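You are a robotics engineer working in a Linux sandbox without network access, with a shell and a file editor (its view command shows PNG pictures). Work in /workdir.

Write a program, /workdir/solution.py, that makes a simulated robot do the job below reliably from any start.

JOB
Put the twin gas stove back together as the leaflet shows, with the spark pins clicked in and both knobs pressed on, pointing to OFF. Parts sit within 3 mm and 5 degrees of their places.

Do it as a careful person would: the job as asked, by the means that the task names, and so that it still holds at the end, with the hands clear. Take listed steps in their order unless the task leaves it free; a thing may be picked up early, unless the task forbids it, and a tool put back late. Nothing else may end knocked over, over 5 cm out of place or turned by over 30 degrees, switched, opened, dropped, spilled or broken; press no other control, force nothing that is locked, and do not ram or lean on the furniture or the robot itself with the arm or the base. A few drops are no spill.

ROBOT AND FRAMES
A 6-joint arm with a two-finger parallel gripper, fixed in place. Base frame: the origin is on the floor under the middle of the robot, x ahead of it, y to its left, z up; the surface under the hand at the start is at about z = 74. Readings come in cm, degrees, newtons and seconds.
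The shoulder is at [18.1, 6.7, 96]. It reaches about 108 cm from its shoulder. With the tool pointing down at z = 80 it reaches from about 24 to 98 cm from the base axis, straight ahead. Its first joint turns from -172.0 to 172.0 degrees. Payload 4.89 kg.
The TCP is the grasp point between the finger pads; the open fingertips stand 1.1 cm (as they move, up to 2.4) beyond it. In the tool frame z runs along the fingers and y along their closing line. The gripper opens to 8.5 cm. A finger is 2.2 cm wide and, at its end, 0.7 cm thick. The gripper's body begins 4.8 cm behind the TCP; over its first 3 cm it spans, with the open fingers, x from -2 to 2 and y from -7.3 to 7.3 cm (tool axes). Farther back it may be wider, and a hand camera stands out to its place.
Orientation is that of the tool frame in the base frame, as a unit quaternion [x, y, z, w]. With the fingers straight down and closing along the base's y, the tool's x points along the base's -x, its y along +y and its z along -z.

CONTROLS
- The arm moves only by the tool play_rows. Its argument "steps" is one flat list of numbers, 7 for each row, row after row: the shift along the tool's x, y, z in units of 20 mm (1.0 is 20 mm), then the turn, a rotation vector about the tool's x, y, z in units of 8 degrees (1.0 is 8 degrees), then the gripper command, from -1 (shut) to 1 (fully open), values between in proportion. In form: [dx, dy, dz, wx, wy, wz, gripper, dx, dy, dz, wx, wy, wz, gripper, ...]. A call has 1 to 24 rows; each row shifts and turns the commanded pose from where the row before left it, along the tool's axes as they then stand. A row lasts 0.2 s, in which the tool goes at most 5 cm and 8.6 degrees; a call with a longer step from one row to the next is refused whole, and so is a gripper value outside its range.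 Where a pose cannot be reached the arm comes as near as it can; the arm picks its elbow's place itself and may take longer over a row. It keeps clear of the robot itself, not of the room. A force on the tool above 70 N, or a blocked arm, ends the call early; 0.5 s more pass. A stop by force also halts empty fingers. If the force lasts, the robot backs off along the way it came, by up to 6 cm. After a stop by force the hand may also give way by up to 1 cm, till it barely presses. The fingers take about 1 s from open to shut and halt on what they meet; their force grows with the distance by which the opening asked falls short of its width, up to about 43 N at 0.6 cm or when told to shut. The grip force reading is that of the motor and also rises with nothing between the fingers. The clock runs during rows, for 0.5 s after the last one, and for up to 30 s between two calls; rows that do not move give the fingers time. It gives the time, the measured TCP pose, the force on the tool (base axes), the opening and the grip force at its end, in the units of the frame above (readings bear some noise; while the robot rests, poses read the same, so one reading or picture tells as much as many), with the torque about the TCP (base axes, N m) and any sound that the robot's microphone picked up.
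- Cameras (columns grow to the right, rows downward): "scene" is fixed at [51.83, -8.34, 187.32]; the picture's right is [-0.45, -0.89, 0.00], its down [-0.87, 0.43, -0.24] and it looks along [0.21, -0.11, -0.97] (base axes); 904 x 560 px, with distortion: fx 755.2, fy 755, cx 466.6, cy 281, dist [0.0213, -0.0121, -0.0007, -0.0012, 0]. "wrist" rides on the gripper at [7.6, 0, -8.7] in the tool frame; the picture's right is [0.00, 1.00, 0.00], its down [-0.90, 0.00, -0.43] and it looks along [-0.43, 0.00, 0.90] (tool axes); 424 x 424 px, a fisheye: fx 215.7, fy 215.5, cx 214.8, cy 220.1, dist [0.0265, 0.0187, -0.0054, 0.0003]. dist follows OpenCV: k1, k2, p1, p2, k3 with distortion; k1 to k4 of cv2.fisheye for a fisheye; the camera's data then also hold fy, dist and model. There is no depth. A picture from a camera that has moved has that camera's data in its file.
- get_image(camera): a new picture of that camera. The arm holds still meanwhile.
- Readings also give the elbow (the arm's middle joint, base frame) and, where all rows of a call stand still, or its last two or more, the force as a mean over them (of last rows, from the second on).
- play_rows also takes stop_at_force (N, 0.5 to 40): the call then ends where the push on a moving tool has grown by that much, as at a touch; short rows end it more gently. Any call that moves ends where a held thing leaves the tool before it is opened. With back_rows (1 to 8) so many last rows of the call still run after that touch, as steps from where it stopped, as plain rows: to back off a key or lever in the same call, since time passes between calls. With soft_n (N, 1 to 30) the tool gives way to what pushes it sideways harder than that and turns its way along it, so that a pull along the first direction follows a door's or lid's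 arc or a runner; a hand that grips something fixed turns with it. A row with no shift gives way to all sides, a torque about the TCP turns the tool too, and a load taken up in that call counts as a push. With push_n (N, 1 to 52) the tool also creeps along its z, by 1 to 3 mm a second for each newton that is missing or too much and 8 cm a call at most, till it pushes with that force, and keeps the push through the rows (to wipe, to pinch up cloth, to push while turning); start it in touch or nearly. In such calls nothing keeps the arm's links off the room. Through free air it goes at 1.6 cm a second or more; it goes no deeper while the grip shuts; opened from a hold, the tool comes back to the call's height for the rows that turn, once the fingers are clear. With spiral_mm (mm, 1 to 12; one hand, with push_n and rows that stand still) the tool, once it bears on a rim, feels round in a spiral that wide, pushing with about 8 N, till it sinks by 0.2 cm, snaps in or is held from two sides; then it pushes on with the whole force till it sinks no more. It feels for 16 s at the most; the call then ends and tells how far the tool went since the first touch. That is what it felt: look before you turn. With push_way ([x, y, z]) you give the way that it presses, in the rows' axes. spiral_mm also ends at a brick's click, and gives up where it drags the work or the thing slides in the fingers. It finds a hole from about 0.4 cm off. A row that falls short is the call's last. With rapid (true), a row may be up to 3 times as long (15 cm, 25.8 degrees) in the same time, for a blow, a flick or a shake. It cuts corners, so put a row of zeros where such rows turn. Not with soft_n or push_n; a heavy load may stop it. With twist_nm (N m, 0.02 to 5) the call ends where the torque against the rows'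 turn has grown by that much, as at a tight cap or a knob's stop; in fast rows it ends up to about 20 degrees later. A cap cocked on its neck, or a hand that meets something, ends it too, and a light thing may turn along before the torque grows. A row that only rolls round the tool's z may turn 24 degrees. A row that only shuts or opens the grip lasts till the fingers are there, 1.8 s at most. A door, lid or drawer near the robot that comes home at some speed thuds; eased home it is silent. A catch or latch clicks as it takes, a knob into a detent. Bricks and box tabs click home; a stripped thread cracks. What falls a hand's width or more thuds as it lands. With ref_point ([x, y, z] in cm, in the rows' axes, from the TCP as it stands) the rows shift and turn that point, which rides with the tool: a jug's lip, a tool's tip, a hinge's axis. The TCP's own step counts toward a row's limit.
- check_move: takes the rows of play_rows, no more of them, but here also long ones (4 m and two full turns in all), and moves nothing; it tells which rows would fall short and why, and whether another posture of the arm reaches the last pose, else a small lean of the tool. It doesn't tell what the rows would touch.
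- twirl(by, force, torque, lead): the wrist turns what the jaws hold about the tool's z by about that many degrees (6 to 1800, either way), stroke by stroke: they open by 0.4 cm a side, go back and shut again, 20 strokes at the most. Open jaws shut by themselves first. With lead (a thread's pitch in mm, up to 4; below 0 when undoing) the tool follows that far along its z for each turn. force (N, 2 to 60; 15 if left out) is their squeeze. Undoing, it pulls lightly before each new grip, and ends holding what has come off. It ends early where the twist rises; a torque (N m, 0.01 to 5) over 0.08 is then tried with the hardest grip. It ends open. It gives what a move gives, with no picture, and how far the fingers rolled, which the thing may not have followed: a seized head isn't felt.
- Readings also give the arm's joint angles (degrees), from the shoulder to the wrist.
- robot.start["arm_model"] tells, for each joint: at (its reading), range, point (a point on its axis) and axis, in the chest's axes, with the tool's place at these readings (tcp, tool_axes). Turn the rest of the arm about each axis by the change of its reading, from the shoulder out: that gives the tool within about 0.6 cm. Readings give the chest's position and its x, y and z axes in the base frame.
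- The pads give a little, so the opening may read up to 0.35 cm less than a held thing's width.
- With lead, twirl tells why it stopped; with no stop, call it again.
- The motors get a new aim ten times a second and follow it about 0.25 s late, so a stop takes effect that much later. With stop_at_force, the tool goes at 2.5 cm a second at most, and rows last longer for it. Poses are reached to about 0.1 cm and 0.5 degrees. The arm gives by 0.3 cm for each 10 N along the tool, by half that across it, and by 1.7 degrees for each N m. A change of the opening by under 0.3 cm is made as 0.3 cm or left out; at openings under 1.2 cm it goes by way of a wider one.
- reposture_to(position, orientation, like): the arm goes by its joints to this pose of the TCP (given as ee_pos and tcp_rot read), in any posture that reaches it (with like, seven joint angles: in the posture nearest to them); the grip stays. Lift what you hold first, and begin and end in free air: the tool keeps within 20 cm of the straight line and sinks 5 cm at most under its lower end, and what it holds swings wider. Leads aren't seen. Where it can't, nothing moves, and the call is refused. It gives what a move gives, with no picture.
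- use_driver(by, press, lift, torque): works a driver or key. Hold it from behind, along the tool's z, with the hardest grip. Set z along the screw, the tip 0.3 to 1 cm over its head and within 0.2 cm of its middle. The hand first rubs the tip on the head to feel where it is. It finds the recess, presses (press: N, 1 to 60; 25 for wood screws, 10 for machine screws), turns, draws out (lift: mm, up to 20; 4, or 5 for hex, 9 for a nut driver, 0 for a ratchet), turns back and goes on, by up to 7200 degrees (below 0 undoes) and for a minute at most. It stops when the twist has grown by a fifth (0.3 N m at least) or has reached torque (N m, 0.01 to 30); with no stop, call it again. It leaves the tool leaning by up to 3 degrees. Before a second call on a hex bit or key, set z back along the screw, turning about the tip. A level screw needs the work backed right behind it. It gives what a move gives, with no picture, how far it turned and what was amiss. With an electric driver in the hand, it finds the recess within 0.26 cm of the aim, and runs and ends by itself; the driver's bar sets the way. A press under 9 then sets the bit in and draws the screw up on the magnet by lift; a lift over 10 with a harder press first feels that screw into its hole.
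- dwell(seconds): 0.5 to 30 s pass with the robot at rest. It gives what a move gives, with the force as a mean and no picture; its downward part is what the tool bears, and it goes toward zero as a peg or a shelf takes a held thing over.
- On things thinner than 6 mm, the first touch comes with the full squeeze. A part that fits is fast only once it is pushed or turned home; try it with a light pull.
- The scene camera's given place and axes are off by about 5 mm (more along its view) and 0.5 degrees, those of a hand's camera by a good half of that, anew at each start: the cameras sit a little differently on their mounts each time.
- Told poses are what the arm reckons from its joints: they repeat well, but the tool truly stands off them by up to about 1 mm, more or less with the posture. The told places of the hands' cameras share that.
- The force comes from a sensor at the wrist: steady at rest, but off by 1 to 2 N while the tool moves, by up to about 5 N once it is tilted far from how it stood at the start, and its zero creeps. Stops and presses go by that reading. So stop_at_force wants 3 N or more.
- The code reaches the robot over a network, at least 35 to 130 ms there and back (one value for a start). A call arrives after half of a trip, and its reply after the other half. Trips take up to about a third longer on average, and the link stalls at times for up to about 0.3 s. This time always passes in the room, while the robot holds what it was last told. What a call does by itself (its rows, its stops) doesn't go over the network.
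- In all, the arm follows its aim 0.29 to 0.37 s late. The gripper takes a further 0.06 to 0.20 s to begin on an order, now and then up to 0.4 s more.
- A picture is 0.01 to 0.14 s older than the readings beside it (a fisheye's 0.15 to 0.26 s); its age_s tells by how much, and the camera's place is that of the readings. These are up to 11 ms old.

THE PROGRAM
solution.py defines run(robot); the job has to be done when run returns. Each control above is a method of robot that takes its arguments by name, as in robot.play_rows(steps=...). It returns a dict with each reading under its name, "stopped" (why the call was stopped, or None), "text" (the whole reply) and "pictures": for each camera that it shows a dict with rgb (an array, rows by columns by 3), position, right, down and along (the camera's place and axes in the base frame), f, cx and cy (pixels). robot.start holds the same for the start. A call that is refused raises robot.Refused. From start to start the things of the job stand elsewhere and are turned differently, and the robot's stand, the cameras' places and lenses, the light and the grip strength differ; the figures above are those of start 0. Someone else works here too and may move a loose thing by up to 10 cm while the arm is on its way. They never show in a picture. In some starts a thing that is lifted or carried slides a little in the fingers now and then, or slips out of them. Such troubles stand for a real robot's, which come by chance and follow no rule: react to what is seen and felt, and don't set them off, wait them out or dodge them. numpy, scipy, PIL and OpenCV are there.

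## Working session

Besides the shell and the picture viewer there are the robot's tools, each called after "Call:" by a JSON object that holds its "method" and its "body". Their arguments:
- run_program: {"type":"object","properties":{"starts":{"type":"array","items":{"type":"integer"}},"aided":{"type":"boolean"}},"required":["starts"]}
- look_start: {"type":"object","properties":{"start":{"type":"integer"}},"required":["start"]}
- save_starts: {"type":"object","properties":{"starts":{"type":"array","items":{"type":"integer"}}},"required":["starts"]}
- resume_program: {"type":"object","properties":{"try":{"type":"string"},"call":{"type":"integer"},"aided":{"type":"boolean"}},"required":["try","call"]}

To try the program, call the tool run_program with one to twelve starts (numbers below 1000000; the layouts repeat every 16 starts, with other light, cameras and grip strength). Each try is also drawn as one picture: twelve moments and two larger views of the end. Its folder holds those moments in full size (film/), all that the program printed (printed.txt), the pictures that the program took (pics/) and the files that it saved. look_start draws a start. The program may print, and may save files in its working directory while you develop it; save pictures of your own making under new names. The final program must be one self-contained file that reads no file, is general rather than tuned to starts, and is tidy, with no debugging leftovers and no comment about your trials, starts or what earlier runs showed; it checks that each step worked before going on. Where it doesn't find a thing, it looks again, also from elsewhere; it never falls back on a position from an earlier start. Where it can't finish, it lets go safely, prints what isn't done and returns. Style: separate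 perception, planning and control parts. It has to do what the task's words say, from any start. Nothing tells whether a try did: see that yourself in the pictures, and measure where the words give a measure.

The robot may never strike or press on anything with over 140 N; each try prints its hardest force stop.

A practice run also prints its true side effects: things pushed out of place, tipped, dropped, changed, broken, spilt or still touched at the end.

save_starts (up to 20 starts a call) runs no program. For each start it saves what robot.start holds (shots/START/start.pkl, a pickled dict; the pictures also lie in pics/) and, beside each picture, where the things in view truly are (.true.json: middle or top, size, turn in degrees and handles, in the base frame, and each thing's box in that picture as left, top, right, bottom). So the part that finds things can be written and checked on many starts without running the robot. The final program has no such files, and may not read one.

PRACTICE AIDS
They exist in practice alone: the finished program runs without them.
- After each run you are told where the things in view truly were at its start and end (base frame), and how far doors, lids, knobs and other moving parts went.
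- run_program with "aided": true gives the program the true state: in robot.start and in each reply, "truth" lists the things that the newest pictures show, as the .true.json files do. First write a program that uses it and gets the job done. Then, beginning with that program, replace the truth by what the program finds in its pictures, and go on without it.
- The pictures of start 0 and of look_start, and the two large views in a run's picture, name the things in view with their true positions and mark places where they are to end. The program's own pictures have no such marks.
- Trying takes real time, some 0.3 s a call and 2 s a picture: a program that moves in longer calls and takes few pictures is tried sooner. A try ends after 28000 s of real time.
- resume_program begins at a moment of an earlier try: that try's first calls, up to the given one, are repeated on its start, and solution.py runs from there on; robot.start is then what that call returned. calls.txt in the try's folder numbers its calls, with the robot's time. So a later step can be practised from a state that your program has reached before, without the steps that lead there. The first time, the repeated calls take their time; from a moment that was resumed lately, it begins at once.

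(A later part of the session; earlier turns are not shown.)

```bash
cd /workdir && cut -c1-210 runs/013_start8/log.txt
```

```text
[  2     7s] fit_stove 0.49 [ 71.89 -19.6   74.66] (0.1s)
[ 33    67s] fit_stove 0.58 [ 71.8  -19.46  75.12] (0.9s)
[ 33    67s]   sight pan support 0.78 [39.52  7.35  3.04] tilt 0
[ 33    67s]   sight large burner top 0.75 [-15.6  -13.88   0.68] tilt 0
[ 33    67s]   sight pan support 0.74 [-39.24  11.46   3.03] tilt 0
[ 33    67s]   sight large flame ring 0.73 [-23.46 -12.47   0.75] tilt 0
[ 33    67s]   sight small burner top 0.71 [ 17.11 -12.37   0.68] tilt 0
[ 33    67s]   sight stove knob 0.68 [ -8.18 -10.45   1.02] tilt 0
[ 33    67s]   sight stove knob 0.68 [  8.51 -15.46   1.04] tilt 0
[ 33    67s]   sight drip dish 0.65 [-36.9  -13.46   0.67] tilt 0
[ 33    67s]   sight small flame ring 0.64 [ 25.8  -16.13   0.8 ] tilt 0
[ 33    67s]   sight small flame ring 0.63 [ 25.8  -16.13   0.79] tilt 0
[ 33    67s]   sight small burner cup 0.62 [24.49 -2.95  1.43] tilt 0
[ 33    67s]   sight drip dish 0.62 [36.52 -9.43  0.65] tilt 0
[ 33    67s]   sight spark pin 0.62 [  2.22 -11.     1.87] tilt 0
[ 33    67s]   sight spark pin 0.58 [ -2.2  -11.02   1.87] tilt 0
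[ 33    67s]   sight large burner cup 0.58 [-25.8   -2.8    1.42] tilt 0
[ 33    67s]   sight spark pin 0.57 [-34.81   4.98   1.89] tilt 26
[ 33    67s]   sight spark pin 0.56 [-32.89  15.7    1.88] tilt 0
[ 33    67s]   sight small burner cup 0.51 [24.18 -2.93  1.44] tilt 28
[ 33    67s]   sight small flame ring 0.48 [45.32  8.94  0.27] tilt 32
[ 33    67s] search 14 of 14 (21.4s)
[ 33    67s] grasp ==== spark pin at [ -2.2  -11.02   1.87] ptilt 0 lean 0 depth 0.72 open 3.0 tooltilt 0 roll -20 (0.9s)
[ 35    94s]   review stove knob 0.76 d 12 moved [-0.08  0.02 -0.  ]  truth-est [-0.04  0.07  0.07] tilt 0 yaw -135.0
[ 35    94s]   review spark pin 0.57 d 10 moved [-0.03  0.03  0.  ]  truth-est [0.01 0.11 0.01] tilt 0 yaw -135.0
[ 35    94s]   review spark pin 0.70 d 9 moved [-0.06 -0.01  0.  ]  truth-est [-0.01  0.12  0.02] tilt 0 yaw -135.0
[ 39   104s] set_opening 0.76 (0.0s)
[ 42   109s]   hold spark pin 0.55 slid [-0.45  0.    0.46] [ 0.   2.2 -0. ] tilt 1.9  truth-est [ 0.15 -0.37  0.44] tilt 0 yaw -155.0
[ 44   115s]      rows 22 {'stop_at_force': 4} p [ 82.69 -15.89  86.49] F [ 0.3 -0.6  0. ] w 0.76 stopped in row 18: the force on the tool changed by as much as was asked; the commanded pose now lies on the r 
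[ 44   115s]   touch [-0.07  0.    0.42] 
[ 45   117s]      rows 10 {'push_n': 28, 'soft_n': 2} p [ 82.88 -15.92  86.41] F [ 2.8  1.2 28. ] w 0.76  
[ 46   120s]      rows 8 {'push_n': 1, 'soft_n': 1} p [ 82.81 -15.89  86.43] F [0.9 0.4 0.7] w 0.76  
[ 46   120s]   pressed [0.05 0.   0.36] 
[ 47   129s]      rows 10 {'push_n': 10, 'spiral_mm': 4} p [ 83.19 -15.96  85.5 ] F [-0.4  0.1  2.3] w 0.76 stopped in row 10: it sank and bears again, or is held from two sides; the commanded pose is now the m
[ 48   132s]      rows 10 {'push_n': 28, 'soft_n': 2} p [ 83.15 -15.95  85.49] F [-1.8  1.5 28.2] w 0.76  
[ 49   134s]      rows 8 {'push_n': 1, 'soft_n': 1} p [ 83.16 -15.95  85.5 ] F [0.3 0.3 1. ] w 0.76  
[ 49   134s]   pressed again [ 0.4  -0.06 -0.57] snap
[ 53   140s]   seated spark pin 0.56 off [ 0.06 -0.26  0.  ] tilt 3.5 yaw 0.1 | vs seat  truth-est [-0.01 -0.09 -0.02] tilt 1 yaw -154.0
[ 53   140s] grasp ==== spark pin at [  2.22 -11.05   1.87] ptilt 0 lean 0 depth 0.72 open 3.0 tooltilt 0 roll 6 (0.7s)
[ 55   144s]   review stove knob 0.67 d 13 moved [ 0.04  0.01 -0.  ]  truth-est [0.04 0.06 0.05] tilt 0 yaw 2.0
[ 55   144s]   review spark pin 0.60 d 9 moved [-0.01  0.02  0.  ]  truth-est [0.01 0.13 0.01] tilt 0 yaw -135.0
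[ 59   153s] set_opening 0.76 (0.0s)
[ 62   158s]   hold spark pin 0.56 slid [-0.18 -0.   -0.05] [-0.  -0.2  0. ] tilt 0.5  truth-est [ 0.03 -0.08 -0.05] tilt 1 yaw -145.0
[ 64   163s]      rows 22 {'stop_at_force': 4} p [ 68.28 -30.8   86.29] F [0.7 0.1 0.7] w 0.76 stopped in row 15: the force on the tool changed by as much as was asked; the commanded pose now lies on the r 
[ 64   163s]   touch [0.01 0.01 0.71] 
[ 65   166s]      rows 10 {'push_n': 28, 'soft_n': 2} p [ 68.29 -30.81  85.58] F [-0.7  2.1 27.7] w 0.76  snap
[ 66   168s]      rows 8 {'push_n': 1, 'soft_n': 1} p [ 68.3  -30.8   85.59] F [0.5 0.3 1.9] w 0.76  
[ 66   168s]   pressed [0.03 0.01 0.01] snap
[ 70   174s]   seated spark pin 0.61 off [ 0.01 -0.11  0.  ] tilt 4.8 yaw 0.1 | vs seat  truth-est [-0.01 -0.01 -0.02] tilt 0 yaw -145.0
[ 70   174s] grasp ==== drip dish at [-36.9  -13.46   0.67] ptilt 0 lean 6 depth 0.42 open 2.8 tooltilt 6 roll -19 (1.6s)
[ 72   180s]   review drip dish 0.58 d 12 moved [-0.03  0.03  0.  ]  truth-est [ 0.01  0.07 -0.08] tilt 0 yaw 130.0
[ 76   189s] set_opening 0.43 (0.0s)
[ 79   196s]   hold drip dish 0.53 slid [-0.1   0.05  0.12] [ 0.1 -0.4 -0.2] tilt 0.5  truth-est [-0.02 -0.06  0.05] tilt 0 yaw 81.0
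[ 81   202s]      rows 22 {'stop_at_force': 4} p [82.68 -7.61 83.89] F [ 0.6 -0.4  1. ] w 0.43 stopped in row 21: the force on the tool changed by as much as was asked; the commanded pose now lies on the r 
[ 81   202s]   touch [ 0.02  0.04 -0.1 ] 
[ 85   208s]   seated drip dish 0.43 off [-0.14  0.32 -0.13] tilt 5.5 yaw 0.2 | vs seat  truth-est [-0.01 -0.06 -0.06] tilt 0 yaw 81.0
[ 85   208s] grasp ==== drip dish at [36.52 -9.43  0.65] ptilt 0 lean 6 depth 0.42 open 2.8 tooltilt 6 roll -32 (1.6s)
[ 87   214s]   review drip dish 0.60 d 12 moved [-0.01 -0.01  0.  ]  truth-est [-0.02 -0.01 -0.06] tilt 0 yaw -135.0
[ 91   223s] set_opening 0.65 (0.0s)
[ 94   230s]   hold drip dish 0.55 slid [-0.03 -0.02  0.1 ] [-0.  -0.5  0. ] tilt 0.4  truth-est [ 0.08 -0.04  0.02] tilt 1 yaw -135.0
[ 96   236s]      rows 22 {'stop_at_force': 4} p [ 61.47 -32.63  83.83] F [0.  0.1 0.3] w 0.65 stopped in row 21: the force on the tool changed by as much as was asked; the commanded pose now lies on the r 
[ 96   236s]   touch [ 0.06  0.01 -0.14] 
[100   241s]   seated drip dish 0.48 off [ 0.01  0.16 -0.05] tilt 10.1 yaw 0.1 | vs seat  truth-est [-0.01  0.02 -0.06] tilt 0 yaw -135.0
[100   241s] grasp ==== large burner cup at [-25.8   -2.8    1.42] ptilt 0 lean 0 depth 0.80 open 8.0 tooltilt 0 roll -36 (0.6s)
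[102   246s]   review large burner cup 0.56 d 9 moved [ 0.02 -0.   -0.  ]  truth-est [ 0.02  0.04 -0.03] tilt 0 yaw 45.0
[106   255s] set_opening 5.71 (0.0s)
[109   260s]   hold large burner cup 0.53 slid [-0.14 -0.02  0.07] [ 0.5 -1.  -0.1] tilt 1.2  truth-est [ 0.05 -0.12  0.06] tilt 1 yaw -6.0
[111   267s]      rows 22 {'stop_at_force': 4} p [ 80.6  -13.42  84.88] F [0.5 0.  0.4] w 5.71 stopped in row 21: the force on the tool changed by as much as was asked; the commanded pose now lies on the r 
[111   267s]   touch [ 0.07 -0.02 -0.11] 
[115   272s]   seated large burner cup 0.61 off [-0.   -0.11  0.08] tilt 2.3 yaw 0.0 | vs seat  truth-est [-0.01 -0.06 -0.07] tilt 0 yaw -7.0
[115   272s] grasp ==== small burner cup at [24.49 -2.95  1.43] ptilt 0 lean 0 depth 0.80 open 6.6 tooltilt 0 roll 69 (0.8s)
[117   277s]   review small burner cup 0.62 d 9 moved [-0.01 -0.02 -0.  ]  truth-est [-0.02  0.02 -0.04] tilt 0 yaw -135.0
[121   286s] set_opening 4.37 (0.0s)
[124   292s]   hold small burner cup 0.60 slid [-0.03 -0.01  0.03] [ 0.1  2.9 -0. ] tilt 3.1  truth-est [ 0.01 -0.06  0.08] tilt 1 yaw -55.0
[126   299s]      rows 22 {'stop_at_force': 4} p [ 65.71 -28.16  85.19] F [0.3 0.5 0.2] w 4.37 stopped in row 20: the force on the tool changed by as much as was asked; the commanded pose now lies on the r 
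[126   299s]   touch [ 0.    0.06 -0.01] 
[130   303s]   seated small burner cup 0.59 off [-0.04 -0.08 -0.04] tilt 2.9 yaw -0.0 | vs seat  truth-est [-0.08 -0.05 -0.07] tilt 0 yaw -54.0
[130   303s] grasp ==== large flame ring at [-23.46 -12.47   0.75] ptilt 0 lean 0 depth 0.42 open 8.0 tooltilt 0 roll -3 (1.1s)
[132   309s]   review large burner top 0.71 d 12 moved [-0.02 -0.02  0.  ]  truth-est [-0.02 -0.03  0.11] tilt 0 yaw 167.0
[132   309s]   review large flame ring 0.60 d 9 moved [ 0.07 -0.01 -0.  ]  truth-est [-0.01 -0.09  0.04] tilt 0 yaw -135.0
[136   318s] set_opening 5.59 (0.0s)
[139   323s]   hold large flame ring 0.67 slid [-0.15  0.    0.27] [ 0.1 -2.8  0. ] tilt 2.8  truth-est [ 0.04 -0.24  0.41] tilt 0 yaw -155.0
[141   330s]      rows 22 {'stop_at_force': 4} p [ 80.64 -13.47  86.37] F [0.6 0.6 0.2] w 5.59 stopped in row 22: the force on the tool changed by as much as was asked; the commanded pose now lies on the r 
[141   330s]   touch [ 0.07 -0.04 -0.35] 
[145   335s]   seated large flame ring 0.52 off [ 0.05 -0.02 -0.28] tilt 3.5 yaw 0.0 | vs seat  truth-est [ 0.06 -0.13 -0.09] tilt 0 yaw -155.0
[145   335s] grasp ==== small flame ring at [ 25.8  -16.13   0.8 ] ptilt 0 lean 0 depth 0.42 open 6.6 tooltilt 0 roll 5 (0.9s)
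[147   340s]   review small flame ring 0.57 d 9 moved [-0.04  0.06 -0.  ]  truth-est [ 0.05  0.05 -0.02] tilt 0 yaw -112.0
[151   350s] set_opening 4.37 (0.0s)
[154   356s]   hold small flame ring 0.62 slid [-0.34  0.01  0.41] [-0.1 -2.8 -0. ] tilt 2.9  truth-est [ 0.11 -0.27  0.46] tilt 0 yaw -92.0
[156   362s]      rows 22 {'stop_at_force': 4} p [ 65.65 -28.2   86.79] F [1.7 0.  0.8] w 4.37 stopped in row 22: the force on the tool changed by as much as was asked; the commanded pose now lies on the r 
[156   362s]   touch [ 0.06 -0.05 -0.34] 
[160   367s]   seated small flame ring 0.58 off [ 0.04 -0.04 -0.24] tilt 7.2 yaw 0.2 | vs seat  truth-est [ 0.06 -0.05 -0.09] tilt 0 yaw -91.0
[160   367s] grasp ==== large burner top at [-15.57 -13.88   0.68] ptilt 0 lean 0 depth 0.34 open 7.5 tooltilt 0 roll -7 (1.7s)
[162   373s]   review large burner top 0.76 d 9 moved [ 0.01  0.   -0.  ]  truth-est [-0.02 -0.04  0.11] tilt 0 yaw 167.0
[162   373s]   review stove knob 0.68 d 12 moved [0.03 0.05 0.  ]  truth-est [0.02 0.09 0.07] tilt 0 yaw -135.0
[166   382s] set_opening 5.33 (0.0s)
[169   387s]   hold large burner top 0.58 slid [-0.04  0.    0.09] [-0.1 -0.7 -0. ] tilt 1.2  truth-est [ 0.06 -0.01  0.15] tilt 1 yaw 147.0
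[171   393s]      rows 22 {'stop_at_force': 4} p [ 80.66 -13.48  87.59] F [-0.1 -0.1  0.5] w 5.33 stopped in row 21: the force on the tool changed by as much as was asked; the commanded pose now lies on the r 
[171   393s]   touch [ 0.04 -0.04 -0.11] 
[175   398s]   seated large burner top 0.72 off [ 0.12 -0.22  0.06] tilt 7.0 yaw 0.1 | vs seat  truth-est [ 0.06  0.01 -0.01] tilt 0 yaw 148.0
[175   398s] grasp ==== small burner top at [ 17.11 -12.37   0.68] ptilt 0 lean 0 depth 0.34 open 6.2 tooltilt 0 roll 3 (1.5s)
[177   403s]   review small burner top 0.60 d 9 moved [-0.01 -0.01  0.  ]  truth-est [-0.05  0.03  0.1 ] tilt 0 yaw 12.0
[177   403s]   review stove knob 0.76 d 13 moved [-0.06 -0.05  0.  ]  truth-est [-0.04  0.06  0.05] tilt 0 yaw 2.0
[181   412s] set_opening 3.92 (0.0s)
[184   418s]   hold small burner top 0.64 slid [ 0.  -0.   0.1] [0.  0.9 0. ] tilt 1.0  truth-est [ 0.07 -0.01  0.13] tilt 0 yaw 22.0
[186   424s]      rows 22 {'stop_at_force': 4} p [ 65.82 -28.33  87.79] F [ 0.9 -0.2  0.4] w 3.92 stopped in row 22: the force on the tool changed by as much as was asked; the commanded pose now lies on the r 
[186   424s]   touch [ 0.06 -0.05 -0.15] 
[190   429s]   seated small burner top 0.73 off [ 0.07 -0.2   0.08] tilt 6.0 yaw -0.1 | vs seat  truth-est [-0.01  0.02 -0.01] tilt 0 yaw 22.0
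[190   429s] grasp ==== stove knob at [ -8.19 -10.53   1.02] ptilt 0 lean 0 depth 0.75 open 3.5 tooltilt 0 roll 31 (0.1s)
[192   433s]   review stove knob 0.57 d 9 moved [-0.01 -0.04 -0.  ]  truth-est [-0.02  0.07  0.07] tilt 0 yaw -135.0
[196   442s] set_opening 1.27 (0.0s)
[199   446s]   hold stove knob 0.66 slid [-0.16  0.01  0.1 ] [-0.   4.4  0. ] tilt 4.3  truth-est [-0.04 -0.15  0.14] tilt 0 yaw -135.0
[201   452s]      rows 22 {'stop_at_force': 4} p [ 68.61 -10.86  84.46] F [0.4 0.7 1. ] w 1.27 stopped in row 20: the force on the tool changed by as much as was asked; the commanded pose now lies on the r 
[201   452s]   touch [ 0.08 -0.02  0.08] 
[202   455s]      rows 10 {'push_n': 48, 'soft_n': 2} p [ 68.63 -10.97  84.19] F [ 0.6  1.2 47.7] w 1.27  snap
[203   458s]      rows 8 {'push_n': 1, 'soft_n': 1} p [ 68.65 -10.99  84.2 ] F [-2.6 -2.4  1.4] w 1.27  
[203   458s]   pressed [ 0.12 -0.15 -0.18] snap
[207   463s]   seated stove knob 0.61 off [ 0.02  0.05 -0.1 ] tilt 3.1 yaw -1.6 | vs seat  truth-est [-0.01 -0.06  0.01] tilt 0 yaw -135.0
[207   463s] grasp ==== stove knob at [  8.56 -15.45   1.04] ptilt 0 lean 0 depth 0.75 open 3.5 tooltilt 0 roll -123 (0.1s)
[209   468s]   review stove knob 0.40 d 9 moved [ 0.07 -0.   -0.  ]  truth-est [0.01 0.01 0.05] tilt 0 yaw 2.0
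[213   477s] set_opening 1.27 (0.0s)
[216   485s]   hold stove knob 0.70 slid [-0.23  0.    0.01] [-0.   4.2 -0. ] tilt 4.1  truth-est [-0.01 -0.09  0.16] tilt 0 yaw -135.0
[218   491s]      rows 22 {'stop_at_force': 4} p [ 63.2  -16.18  84.39] F [ 0.8 -0.7  1.5] w 1.27 stopped in row 18: the force on the tool changed by as much as was asked; the commanded pose now lies on the r 
[218   491s]   touch [ 0.06 -0.04  0.1 ] 
[219   494s]      rows 10 {'push_n': 48, 'soft_n': 2} p [ 63.24 -16.24  84.16] F [ 1.5 -1.5 48.9] w 1.27  snap
[220   496s]      rows 8 {'push_n': 1, 'soft_n': 1} p [ 63.27 -16.26  84.17] F [ 0.3 -0.1  0.8] w 1.32  
[220   496s]   pressed [ 0.13 -0.12 -0.12] snap
[224   501s]   seated stove knob 0.59 off [ 0.01  0.03 -0.14] tilt 1.9 yaw -0.9 | vs seat  truth-est [-0.    0.02  0.01] tilt 0 yaw -135.0
[224   501s] grasp ==== pan support at [-39.24  11.46   3.03] ptilt 0 lean 7 depth 1.30 open 2.7 tooltilt 7 roll 7 (0.3s)
[226   506s]   review pan support 0.80 d 12 moved [-0.   -0.01 -0.  ]  truth-est [ 0.01 -0.08  0.06] tilt 0 yaw -57.0
[230   514s] set_opening 0.53 (0.0s)
[233   521s]   hold pan support 0.80 slid [ 0.07 -0.01 -0.07] [ 0.  -0.7  0.1] tilt 0.9  truth-est [ 0.   -0.   -0.07] tilt 0 yaw -45.0
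[235   527s]      rows 22 {'stop_at_force': 4} p [ 75.8  -13.47  87.63] F [ 0.6 -0.6 -0.4] w 0.53 stopped in row 20: the force on the tool changed by as much as was asked; the commanded pose now lies on the r 
[235   527s]   touch [ 0.01 -0.03  0.1 ] 
[239   532s]   seated pan support 0.83 off [-0.02  0.06 -0.04] tilt 0.4 yaw -0.1 | vs seat  truth-est [-0.01  0.08  0.02] tilt 0 yaw -45.0
[239   532s] grasp ==== pan support at [39.52  7.35  3.04] ptilt 0 lean 0 depth 1.30 open 2.7 tooltilt 0 roll 26 (0.4s)
[241   537s]   review pan support 0.81 d 12 moved [ 0.03 -0.03 -0.  ]  truth-est [-0.05  0.02  0.05] tilt 0 yaw -43.0
[245   546s] set_opening 0.53 (0.0s)
[248   552s]   hold pan support 0.80 slid [ 0.07  0.   -0.12] [ 0.  -0.3  0.1] tilt 0.6  truth-est [ 0.03 -0.03 -0.07] tilt 0 yaw 45.0
[250   558s]      rows 22 {'stop_at_force': 4} p [ 61.1  -28.34  87.57] F [ 0.5  0.9 -1.9] w 0.53 stopped in row 20: the force on the tool changed by as much as was asked; the commanded pose now lies on the r 
[250   558s]   touch [ 0.05 -0.05  0.09] 
[254   564s]   seated pan support 0.81 off [-0.02  0.08 -0.05] tilt 0.4 yaw -0.1 | vs seat  truth-est [0.06 0.09 0.02] tilt 0 yaw 45.0
[256   567s] PRINT The stove is back together.
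[256   567s] PRINT calls 256 pics 59 cpu 48
```

```bash
cd /workdir && grep -v "rows .*stop_at_force\|sight" runs/013_start5/log.txt | cut -c1-200
```

```text
[  2     7s] fit_stove 0.52 [ 78.74 -19.53  75.2 ] (0.1s)
[ 33    66s] fit_stove 0.61 [ 78.83 -19.48  75.07] (0.8s)
[ 33    66s] search 14 of 14 (24.4s)
[ 33    66s] grasp ==== spark pin at [ -2.22 -11.01   1.88] ptilt 0 lean 0 depth 0.72 open 3.0 tooltilt 0 roll -18 (0.9s)
[ 35    97s]   review spark pin 0.47 d 10 moved [-0.02 -0.02 -0.  ]  truth-est [-0.08  0.1   0.1 ] tilt 0 yaw -135.0
[ 35    97s]   review spark pin 0.64 d 9 moved [-0.08 -0.04 -0.  ]  truth-est [-0.11  0.11  0.1 ] tilt 0 yaw -135.0
[ 39   106s] set_opening 0.76 (0.0s)
[ 42   111s]   hold spark pin 0.59 slid [-0.57 -0.    0.29] [-0.   3.4  0. ] tilt 3.3  truth-est [ 0.17 -0.32  0.4 ] tilt 0 yaw -155.0
[ 44   117s]   touch [ 0.06 -0.04  0.41] 
[ 45   120s]      rows 10 {'push_n': 28, 'soft_n': 2} p [ 89.77 -15.91  85.46] F [-3.6  1.2 27.8] w 0.76  snap
[ 46   122s]      rows 8 {'push_n': 1, 'soft_n': 1} p [ 89.78 -15.92  85.47] F [-0.2  0.2  0.7] w 0.76  
[ 46   122s]   pressed [ 0.13 -0.05 -0.37] snap
[ 50   127s]   seated spark pin 0.66 off [ 0.16 -0.32 -0.04] tilt 0.7 yaw -0.0 | vs seat  truth-est [ 0.06 -0.21  0.03] tilt 7 yaw -155.0
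[ 50   127s] grasp ==== spark pin at [  2.22 -11.02   1.89] ptilt 0 lean 0 depth 0.72 open 3.0 tooltilt 0 roll -6 (0.8s)
[ 52   131s]   review spark pin 0.70 d 9 moved [-0.02 -0.   -0.  ]  truth-est [-0.1   0.12  0.1 ] tilt 0 yaw -135.0
[ 52   131s]   review small burner top 0.76 d 13 moved [ 0.01 -0.02 -0.  ]  truth-est [-0.05 -0.1   0.12] tilt 42 yaw 31.0
[ 56   140s] set_opening 0.81 (0.0s)
[ 59   146s]   hold spark pin 0.58 slid [-0.25  0.    0.1 ] [-0.   1.1  0. ] tilt 1.0  truth-est [-0.06 -0.23  0.2 ] tilt 1 yaw -155.0
[ 61   151s]   touch [-0.02  0.03  0.6 ] 
[ 62   154s]      rows 10 {'push_n': 28, 'soft_n': 2} p [ 75.29 -30.84  85.45] F [-1.7  1.1 27.4] w 0.81  snap
[ 63   156s]      rows 8 {'push_n': 1, 'soft_n': 1} p [ 75.31 -30.86  85.46] F [-0.6  0.  -0.1] w 0.81  
[ 63   156s]   pressed [ 0.11 -0.08 -0.22] snap
[ 67   161s]   seated spark pin 0.60 off [ 0.03 -0.3  -0.01] tilt 2.0 yaw -0.0 | vs seat  truth-est [-0.01 -0.05  0.03] tilt 1 yaw -156.0
[ 67   161s] grasp ==== drip dish at [-41.78 -10.77   0.69] ptilt 0 lean 6 depth 0.42 open 2.8 tooltilt 6 roll -35 (1.1s)
[ 70   169s]   review drip dish 0.64 d 12 moved [-0.01  0.04 -0.  ]  truth-est [-0.05 -0.03 -0.01] tilt 0 yaw 69.0
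[ 74   177s] set_opening 0.65 (0.0s)
[ 77   184s]   hold drip dish 0.60 slid [-0.07  0.03  0.15] [-0.4 -0.3 -0.1] tilt 0.6  truth-est [-0.07 -0.09  0.07] tilt 1 yaw 0.0
[ 79   190s]   touch [ 0.    0.02 -0.16] 
[ 83   195s]   seated drip dish 0.55 off [-0.03 -0.03 -0.01] tilt 0.4 yaw -0.0 | vs seat  truth-est [-0.08 -0.03 -0.01] tilt 0 yaw 0.0
[ 83   195s] grasp ==== drip dish at [39.28 -7.62  0.7 ] ptilt 0 lean 6 depth 0.42 open 2.8 tooltilt 6 roll -26 (1.8s)
[ 85   202s]   review drip dish 0.67 d 12 moved [0.02 0.01 0.  ]  truth-est [-0.07  0.   -0.02] tilt 0 yaw -43.0
[ 89   211s] set_opening 0.65 (0.0s)
[ 92   218s]   hold drip dish 0.60 slid [ 0.05 -0.04  0.04] [0.9 0.  0.4] tilt 0.9  truth-est [ 0.03 -0.02  0.09] tilt 1 yaw -43.0
[ 94   224s]   touch [ 0.03 -0.05 -0.1 ] 
[ 98   229s]   seated drip dish 0.47 off [-0.02  0.28  0.08] tilt 6.0 yaw 0.1 | vs seat  truth-est [-0.01 -0.02 -0.01] tilt 0 yaw -42.0
[ 98   229s] grasp ==== large burner cup at [-24.49  -4.44   1.43] ptilt 1 lean 0 depth 0.80 open 8.0 tooltilt 1 roll -35 (0.6s)
[100   234s]   review large flame ring 0.71 d 12 moved [ 0.04  0.09 -0.  ]  truth-est [-0.04 -0.02  0.1 ] tilt 0 yaw -135.0
[100   234s]   review large burner cup 0.59 d 9 moved [ 0.01  0.06 -0.  ]  truth-est [ 0.01 -0.04  0.05] tilt 0 yaw -135.0
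[104   243s] set_opening 5.75 (0.0s)
[107   248s]   hold large burner cup 0.50 slid [ 0.   -0.    0.07] [ 0.1 -1.4 -0. ] tilt 1.5  truth-est [ 0.01 -0.11  0.16] tilt 1 yaw 175.0
[109   254s]   touch [ 0.06 -0.04  0.28] 
[110   262s]      rows 10 {'push_n': 8, 'spiral_mm': 4} p [ 87.75 -13.55  84.79] F [ 0.2  1.5 -0.7] w 5.72 stopped in row 10: it sank and bears again, or is held from two sides; the commanded pose is 
[110   262s]   spiralled [ 0.05 -0.06 -0.15] 
[114   267s]   seated large burner cup 0.68 off [ 0.07 -0.09  0.08] tilt 3.1 yaw 0.0 | vs seat  truth-est [ 0.06 -0.03 -0.02] tilt 0 yaw 175.0
[114   267s] grasp ==== small burner cup at [24.46 -2.94  1.47] ptilt 0 lean 0 depth 0.80 open 6.6 tooltilt 0 roll 75 (0.8s)
[116   272s]   review small burner cup 0.72 d 9 moved [-0.03 -0.03 -0.  ]  truth-est [-0.1   0.04  0.01] tilt 0 yaw -135.0
[120   281s] set_opening 4.35 (0.0s)
[123   288s]   hold small burner cup 0.60 slid [-0.02 -0.01  0.03] [-0.1  3.2 -0. ] tilt 3.3  truth-est [0.01 0.03 0.08] tilt 0 yaw -45.0
[125   294s]   touch [0.01 0.03 0.02] 
[129   299s]   seated small burner cup 0.69 off [ 0.01 -0.05 -0.05] tilt 2.9 yaw -0.0 | vs seat  truth-est [-0.01 -0.02 -0.02] tilt 0 yaw -45.0
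[129   299s] grasp ==== large flame ring at [-23.56 -12.49   0.78] ptilt 0 lean 0 depth 0.42 open 8.0 tooltilt 0 roll -2 (1.3s)
[131   304s]   review large burner top 0.80 d 12 moved [ 0.05 -0.01  0.  ]  truth-est [-0.02 -0.08  0.17] tilt 0 yaw -135.0
[131   304s]   review large flame ring 0.67 d 9 moved [ 0.01 -0.06 -0.  ]  truth-est [-0.08 -0.07  0.1 ] tilt 0 yaw -135.0
[135   313s] set_opening 5.59 (0.0s)
[138   319s]   hold large flame ring 0.70 slid [-0.13 -0.    0.2 ] [-0.  -2.6  0. ] tilt 2.8  truth-est [ 0.07 -0.16  0.41] tilt 0 yaw -155.0
[140   325s]   touch [ 0.12 -0.08 -0.3 ] 
[144   330s]   seated large flame ring 0.63 off [-0.01  0.02 -0.27] tilt 3.3 yaw 0.0 | vs seat  truth-est [-0.01 -0.1  -0.04] tilt 0 yaw -155.0
[144   330s] grasp ==== small flame ring at [ 22.97 -16.03   0.83] ptilt 0 lean 0 depth 0.42 open 6.6 tooltilt 0 roll 2 (0.9s)
[146   335s]   review small flame ring 0.67 d 9 moved [-0.05 -0.01  0.  ]  truth-est [-0.07  0.09  0.05] tilt 0 yaw -9.0
[150   344s] set_opening 4.35 (0.0s)
[153   350s]   hold small flame ring 0.68 slid [-0.33  0.01  0.39] [ 0.2 -3.4  0. ] tilt 3.1  truth-est [ 0.03 -0.2   0.5 ] tilt 0 yaw 1.0
[155   357s]   touch [ 0.12 -0.08 -0.32] 
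[159   362s]   seated small flame ring 0.59 off [ 0.   -0.01 -0.28] tilt 6.2 yaw 0.2 | vs seat  truth-est [-0.01 -0.02 -0.04] tilt 0 yaw 2.0
[159   362s] grasp ==== large burner top at [-15.52 -10.44   0.71] ptilt 0 lean 0 depth 0.34 open 7.5 tooltilt 0 roll 22 (1.7s)
[161   367s]   review large burner top 0.81 d 9 moved [-0.    0.03  0.  ]  truth-est [-0.01 -0.06  0.17] tilt 0 yaw -135.0
[161   367s]   review stove knob 0.44 d 12 moved [0.02 0.02 0.  ]  truth-est [ 0.04 -0.02  0.24] tilt 32 yaw 73.0
[165   377s] set_opening 5.37 (0.0s)
[168   382s]   hold large burner top 0.61 slid [-0.07  0.01  0.02] [ 0.  -1.3  0. ] tilt 1.3  truth-est [ 0.01 -0.01  0.16] tilt 0 yaw -125.0
[168   382s] PRINT large burner top on the left: the large burner top has slid too far in the fingers
[181   413s] search 0 of 0 (2.7s)
[181   413s] grasp ==== large burner top at [-25.33   6.67   0.75] ptilt 0 lean 7 depth 0.15 open 7.5 tooltilt 7 roll -41 (2.7s)
[183   422s]   review large burner top 0.73 d 9 moved [-0.02  0.04 -0.  ]  truth-est [-0.05  0.02  0.13] tilt 0 yaw 136.0
[187   431s] set_opening 5.37 (0.0s)
[190   437s]   hold large burner top 0.67 slid [-0.03  0.    0.02] [-0.1 -0.2  0.1] tilt 0.2  truth-est [ 0.05 -0.06  0.16] tilt 0 yaw 86.0
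[192   443s]   touch [ 0.01 -0.07 -0.13] 
[196   448s]   seated large burner top 0.70 off [ 0.1  -0.15  0.06] tilt 9.3 yaw -0.0 | vs seat  truth-est [ 0.06 -0.03  0.04] tilt 0 yaw 85.0
[196   448s] grasp ==== small burner top at [  1.56 -17.67   0.36] ptilt 42 lean 0 depth 0.34 open 6.2 tooltilt 42 roll 31 (2.8s)
[198   454s]   review small burner top 0.47 d 9 moved [-0.36  0.35  0.  ]  truth-est [-0.05  0.4   0.02] tilt 40 yaw 31.0
[202   462s] set_opening 3.97 (0.0s)
[205   468s]   hold small burner top 0.62 slid [-0.29  0.    0.42] [-0.1  1.8 -0. ] tilt 1.9  truth-est [-0.04 -0.01  0.14] tilt 2 yaw 37.0
[207   474s]   touch [-0.02  0.01 -0.11] 
[211   479s]   seated small burner top 0.69 off [ 0.03 -0.29  0.08] tilt 6.5 yaw -0.0 | vs seat  truth-est [-0.01 -0.02  0.04] tilt 0 yaw 37.0
[211   479s] grasp ==== stove knob at [ -8.93 -17.82   0.67] ptilt 29 lean 0 depth 0.75 open 3.5 tooltilt 29 roll -17 (0.1s)
[213   484s]   review stove knob 0.73 d 9 moved [ 0.05 -0.04  0.  ]  truth-est [-0.09 -0.1   0.11] tilt 31 yaw -82.0
[213   484s]   review stove knob 0.71 d 10 moved [ 0.01 -0.05  0.  ]  truth-est [ 0.02 -0.06  0.24] tilt 32 yaw 73.0
[217   492s] set_opening 1.32 (0.0s)
[220   498s]   hold stove knob 0.73 slid [-0.05  0.   -0.  ] [-0.   6.3 -0.2] tilt 6.3  truth-est [-0.04 -0.15  0.17] tilt 2 yaw -135.0
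[222   504s]   touch [-0.   -0.03  0.47] 
[223   506s]      rows 10 {'push_n': 48, 'soft_n': 2} p [ 75.69 -11.    84.11] F [ 2.5 -1.  46.1] w 1.27  snap
[224   508s]      rows 8 {'push_n': 1, 'soft_n': 1} p [ 75.69 -10.99  84.12] F [ 0.9 -0.6  1.8] w 1.27  
[224   508s]   pressed [ 0.09 -0.08 -0.11] snap
[229   515s]   seated stove knob 0.63 off [-0.02  0.02 -0.09] tilt 2.0 yaw -1.9 | vs seat  truth-est [-0.07 -0.03  0.05] tilt 0 yaw -135.0
[229   515s] grasp ==== stove knob at [-15.05 -17.74   0.65] ptilt 31 lean 0 depth 0.75 open 3.5 tooltilt 31 roll 13 (0.1s)
[231   518s]   review stove knob 0.79 d 9 moved [ 0.   -0.03  0.  ]  truth-est [-0.01 -0.08  0.24] tilt 32 yaw 73.0
[235   527s] set_opening 1.27 (0.0s)
[239   535s]   hold stove knob 0.73 slid [ 0.43  0.   -0.43] [  0.  -23.5   0.2] tilt 23.5  truth-est [-0.04 -0.34 -0.29] tilt 1 yaw -135.0
[239   535s] PRINT stove knob on the right: the stove knob has slid too far in the fingers
[241   545s]      rows 24 {} p [ 70.39 -16.38  95.61] F [-0.5  0.5 -1. ] w 8.53  thud
[249   561s] search 1 of 1 (7.3s)
[249   561s] grasp NONE (0.2s)
[249   561s] PRINT stove knob on the right: no grasp takes the stove knob to its place
[258   588s] search 0 of 0 (2.7s)
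[258   588s] grasp NONE (0.2s)
[258   588s] PRINT stove knob on the right: no grasp takes the stove knob to its place
[267   611s] search 0 of 0 (2.7s)
[267   611s] grasp NONE (0.2s)
[267   611s] PRINT stove knob on the right: no grasp takes the stove knob to its place
[276   634s] search 0 of 0 (2.7s)
[276   634s] grasp NONE (0.2s)
[276   634s] PRINT stove knob on the right: no grasp takes the stove knob to its place
[285   657s] search 0 of 0 (2.0s)
[285   657s] PRINT Stopped: gave up on the stove knob on the right.
[285   657s] PRINT Not done: stove knob on the right, pan support on the left, pan support on the right
[285   657s] PRINT calls 285 pics 77 cpu 81
```

```bash
cd /workdir; ls; wc -l src/*.py dev/*.py; ls runs | tail -30
```

```text
dev
pics
runs
shots
solution.py
src
start0
v
   248 src/a_geometry.py
   178 src/b_models.py
   197 src/c_camera.py
    82 src/d_search.py
   255 src/e_scene.py
   198 src/f_plan.py
    89 src/g_control.py
   223 src/h_job.py
    35 dev/ba.py
    47 dev/base.py
    45 dev/base2.py
    28 dev/cam.py
    61 dev/dbg.py
    11 dev/e1.py
    30 dev/e2.py
    27 dev/e3.py
    20 dev/e4.py
    16 dev/e5.py
    42 dev/fit_parts.py
    55 dev/fit_stove.py
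    29 dev/lib.py
    12 dev/mont.py
    27 dev/p1.py
    33 dev/p2.py
    39 dev/p3.py
     8 dev/parts0.py
    19 dev/s1.py
    24 dev/t_cal.py
    15 dev/t_grasp.py
    10 dev/t_hand.py
    27 dev/t_mask.py
    10 dev/t_over.py
    38 dev/t_parts.py
    19 dev/t_parts2.py
     9 dev/t_parts3.py
    23 dev/t_pol.py
     5 dev/t_prof.py
    16 dev/t_reach.py
    16 dev/t_scene.py
     9 dev/t_stove.py
     5 dev/t_truth.py
  2280 total
002_start5
003_start0
004_start0
005_start0
006_start10
007_start0
008_start8
009_start8
010_start8
011_start16
011_start17
012_start19
012_start20
012_start21
012_start22
012_start23
012_start25
012_start26
012_start27
012_start28
012_start29
012_start30
012_start31
013_start5
013_start8
```

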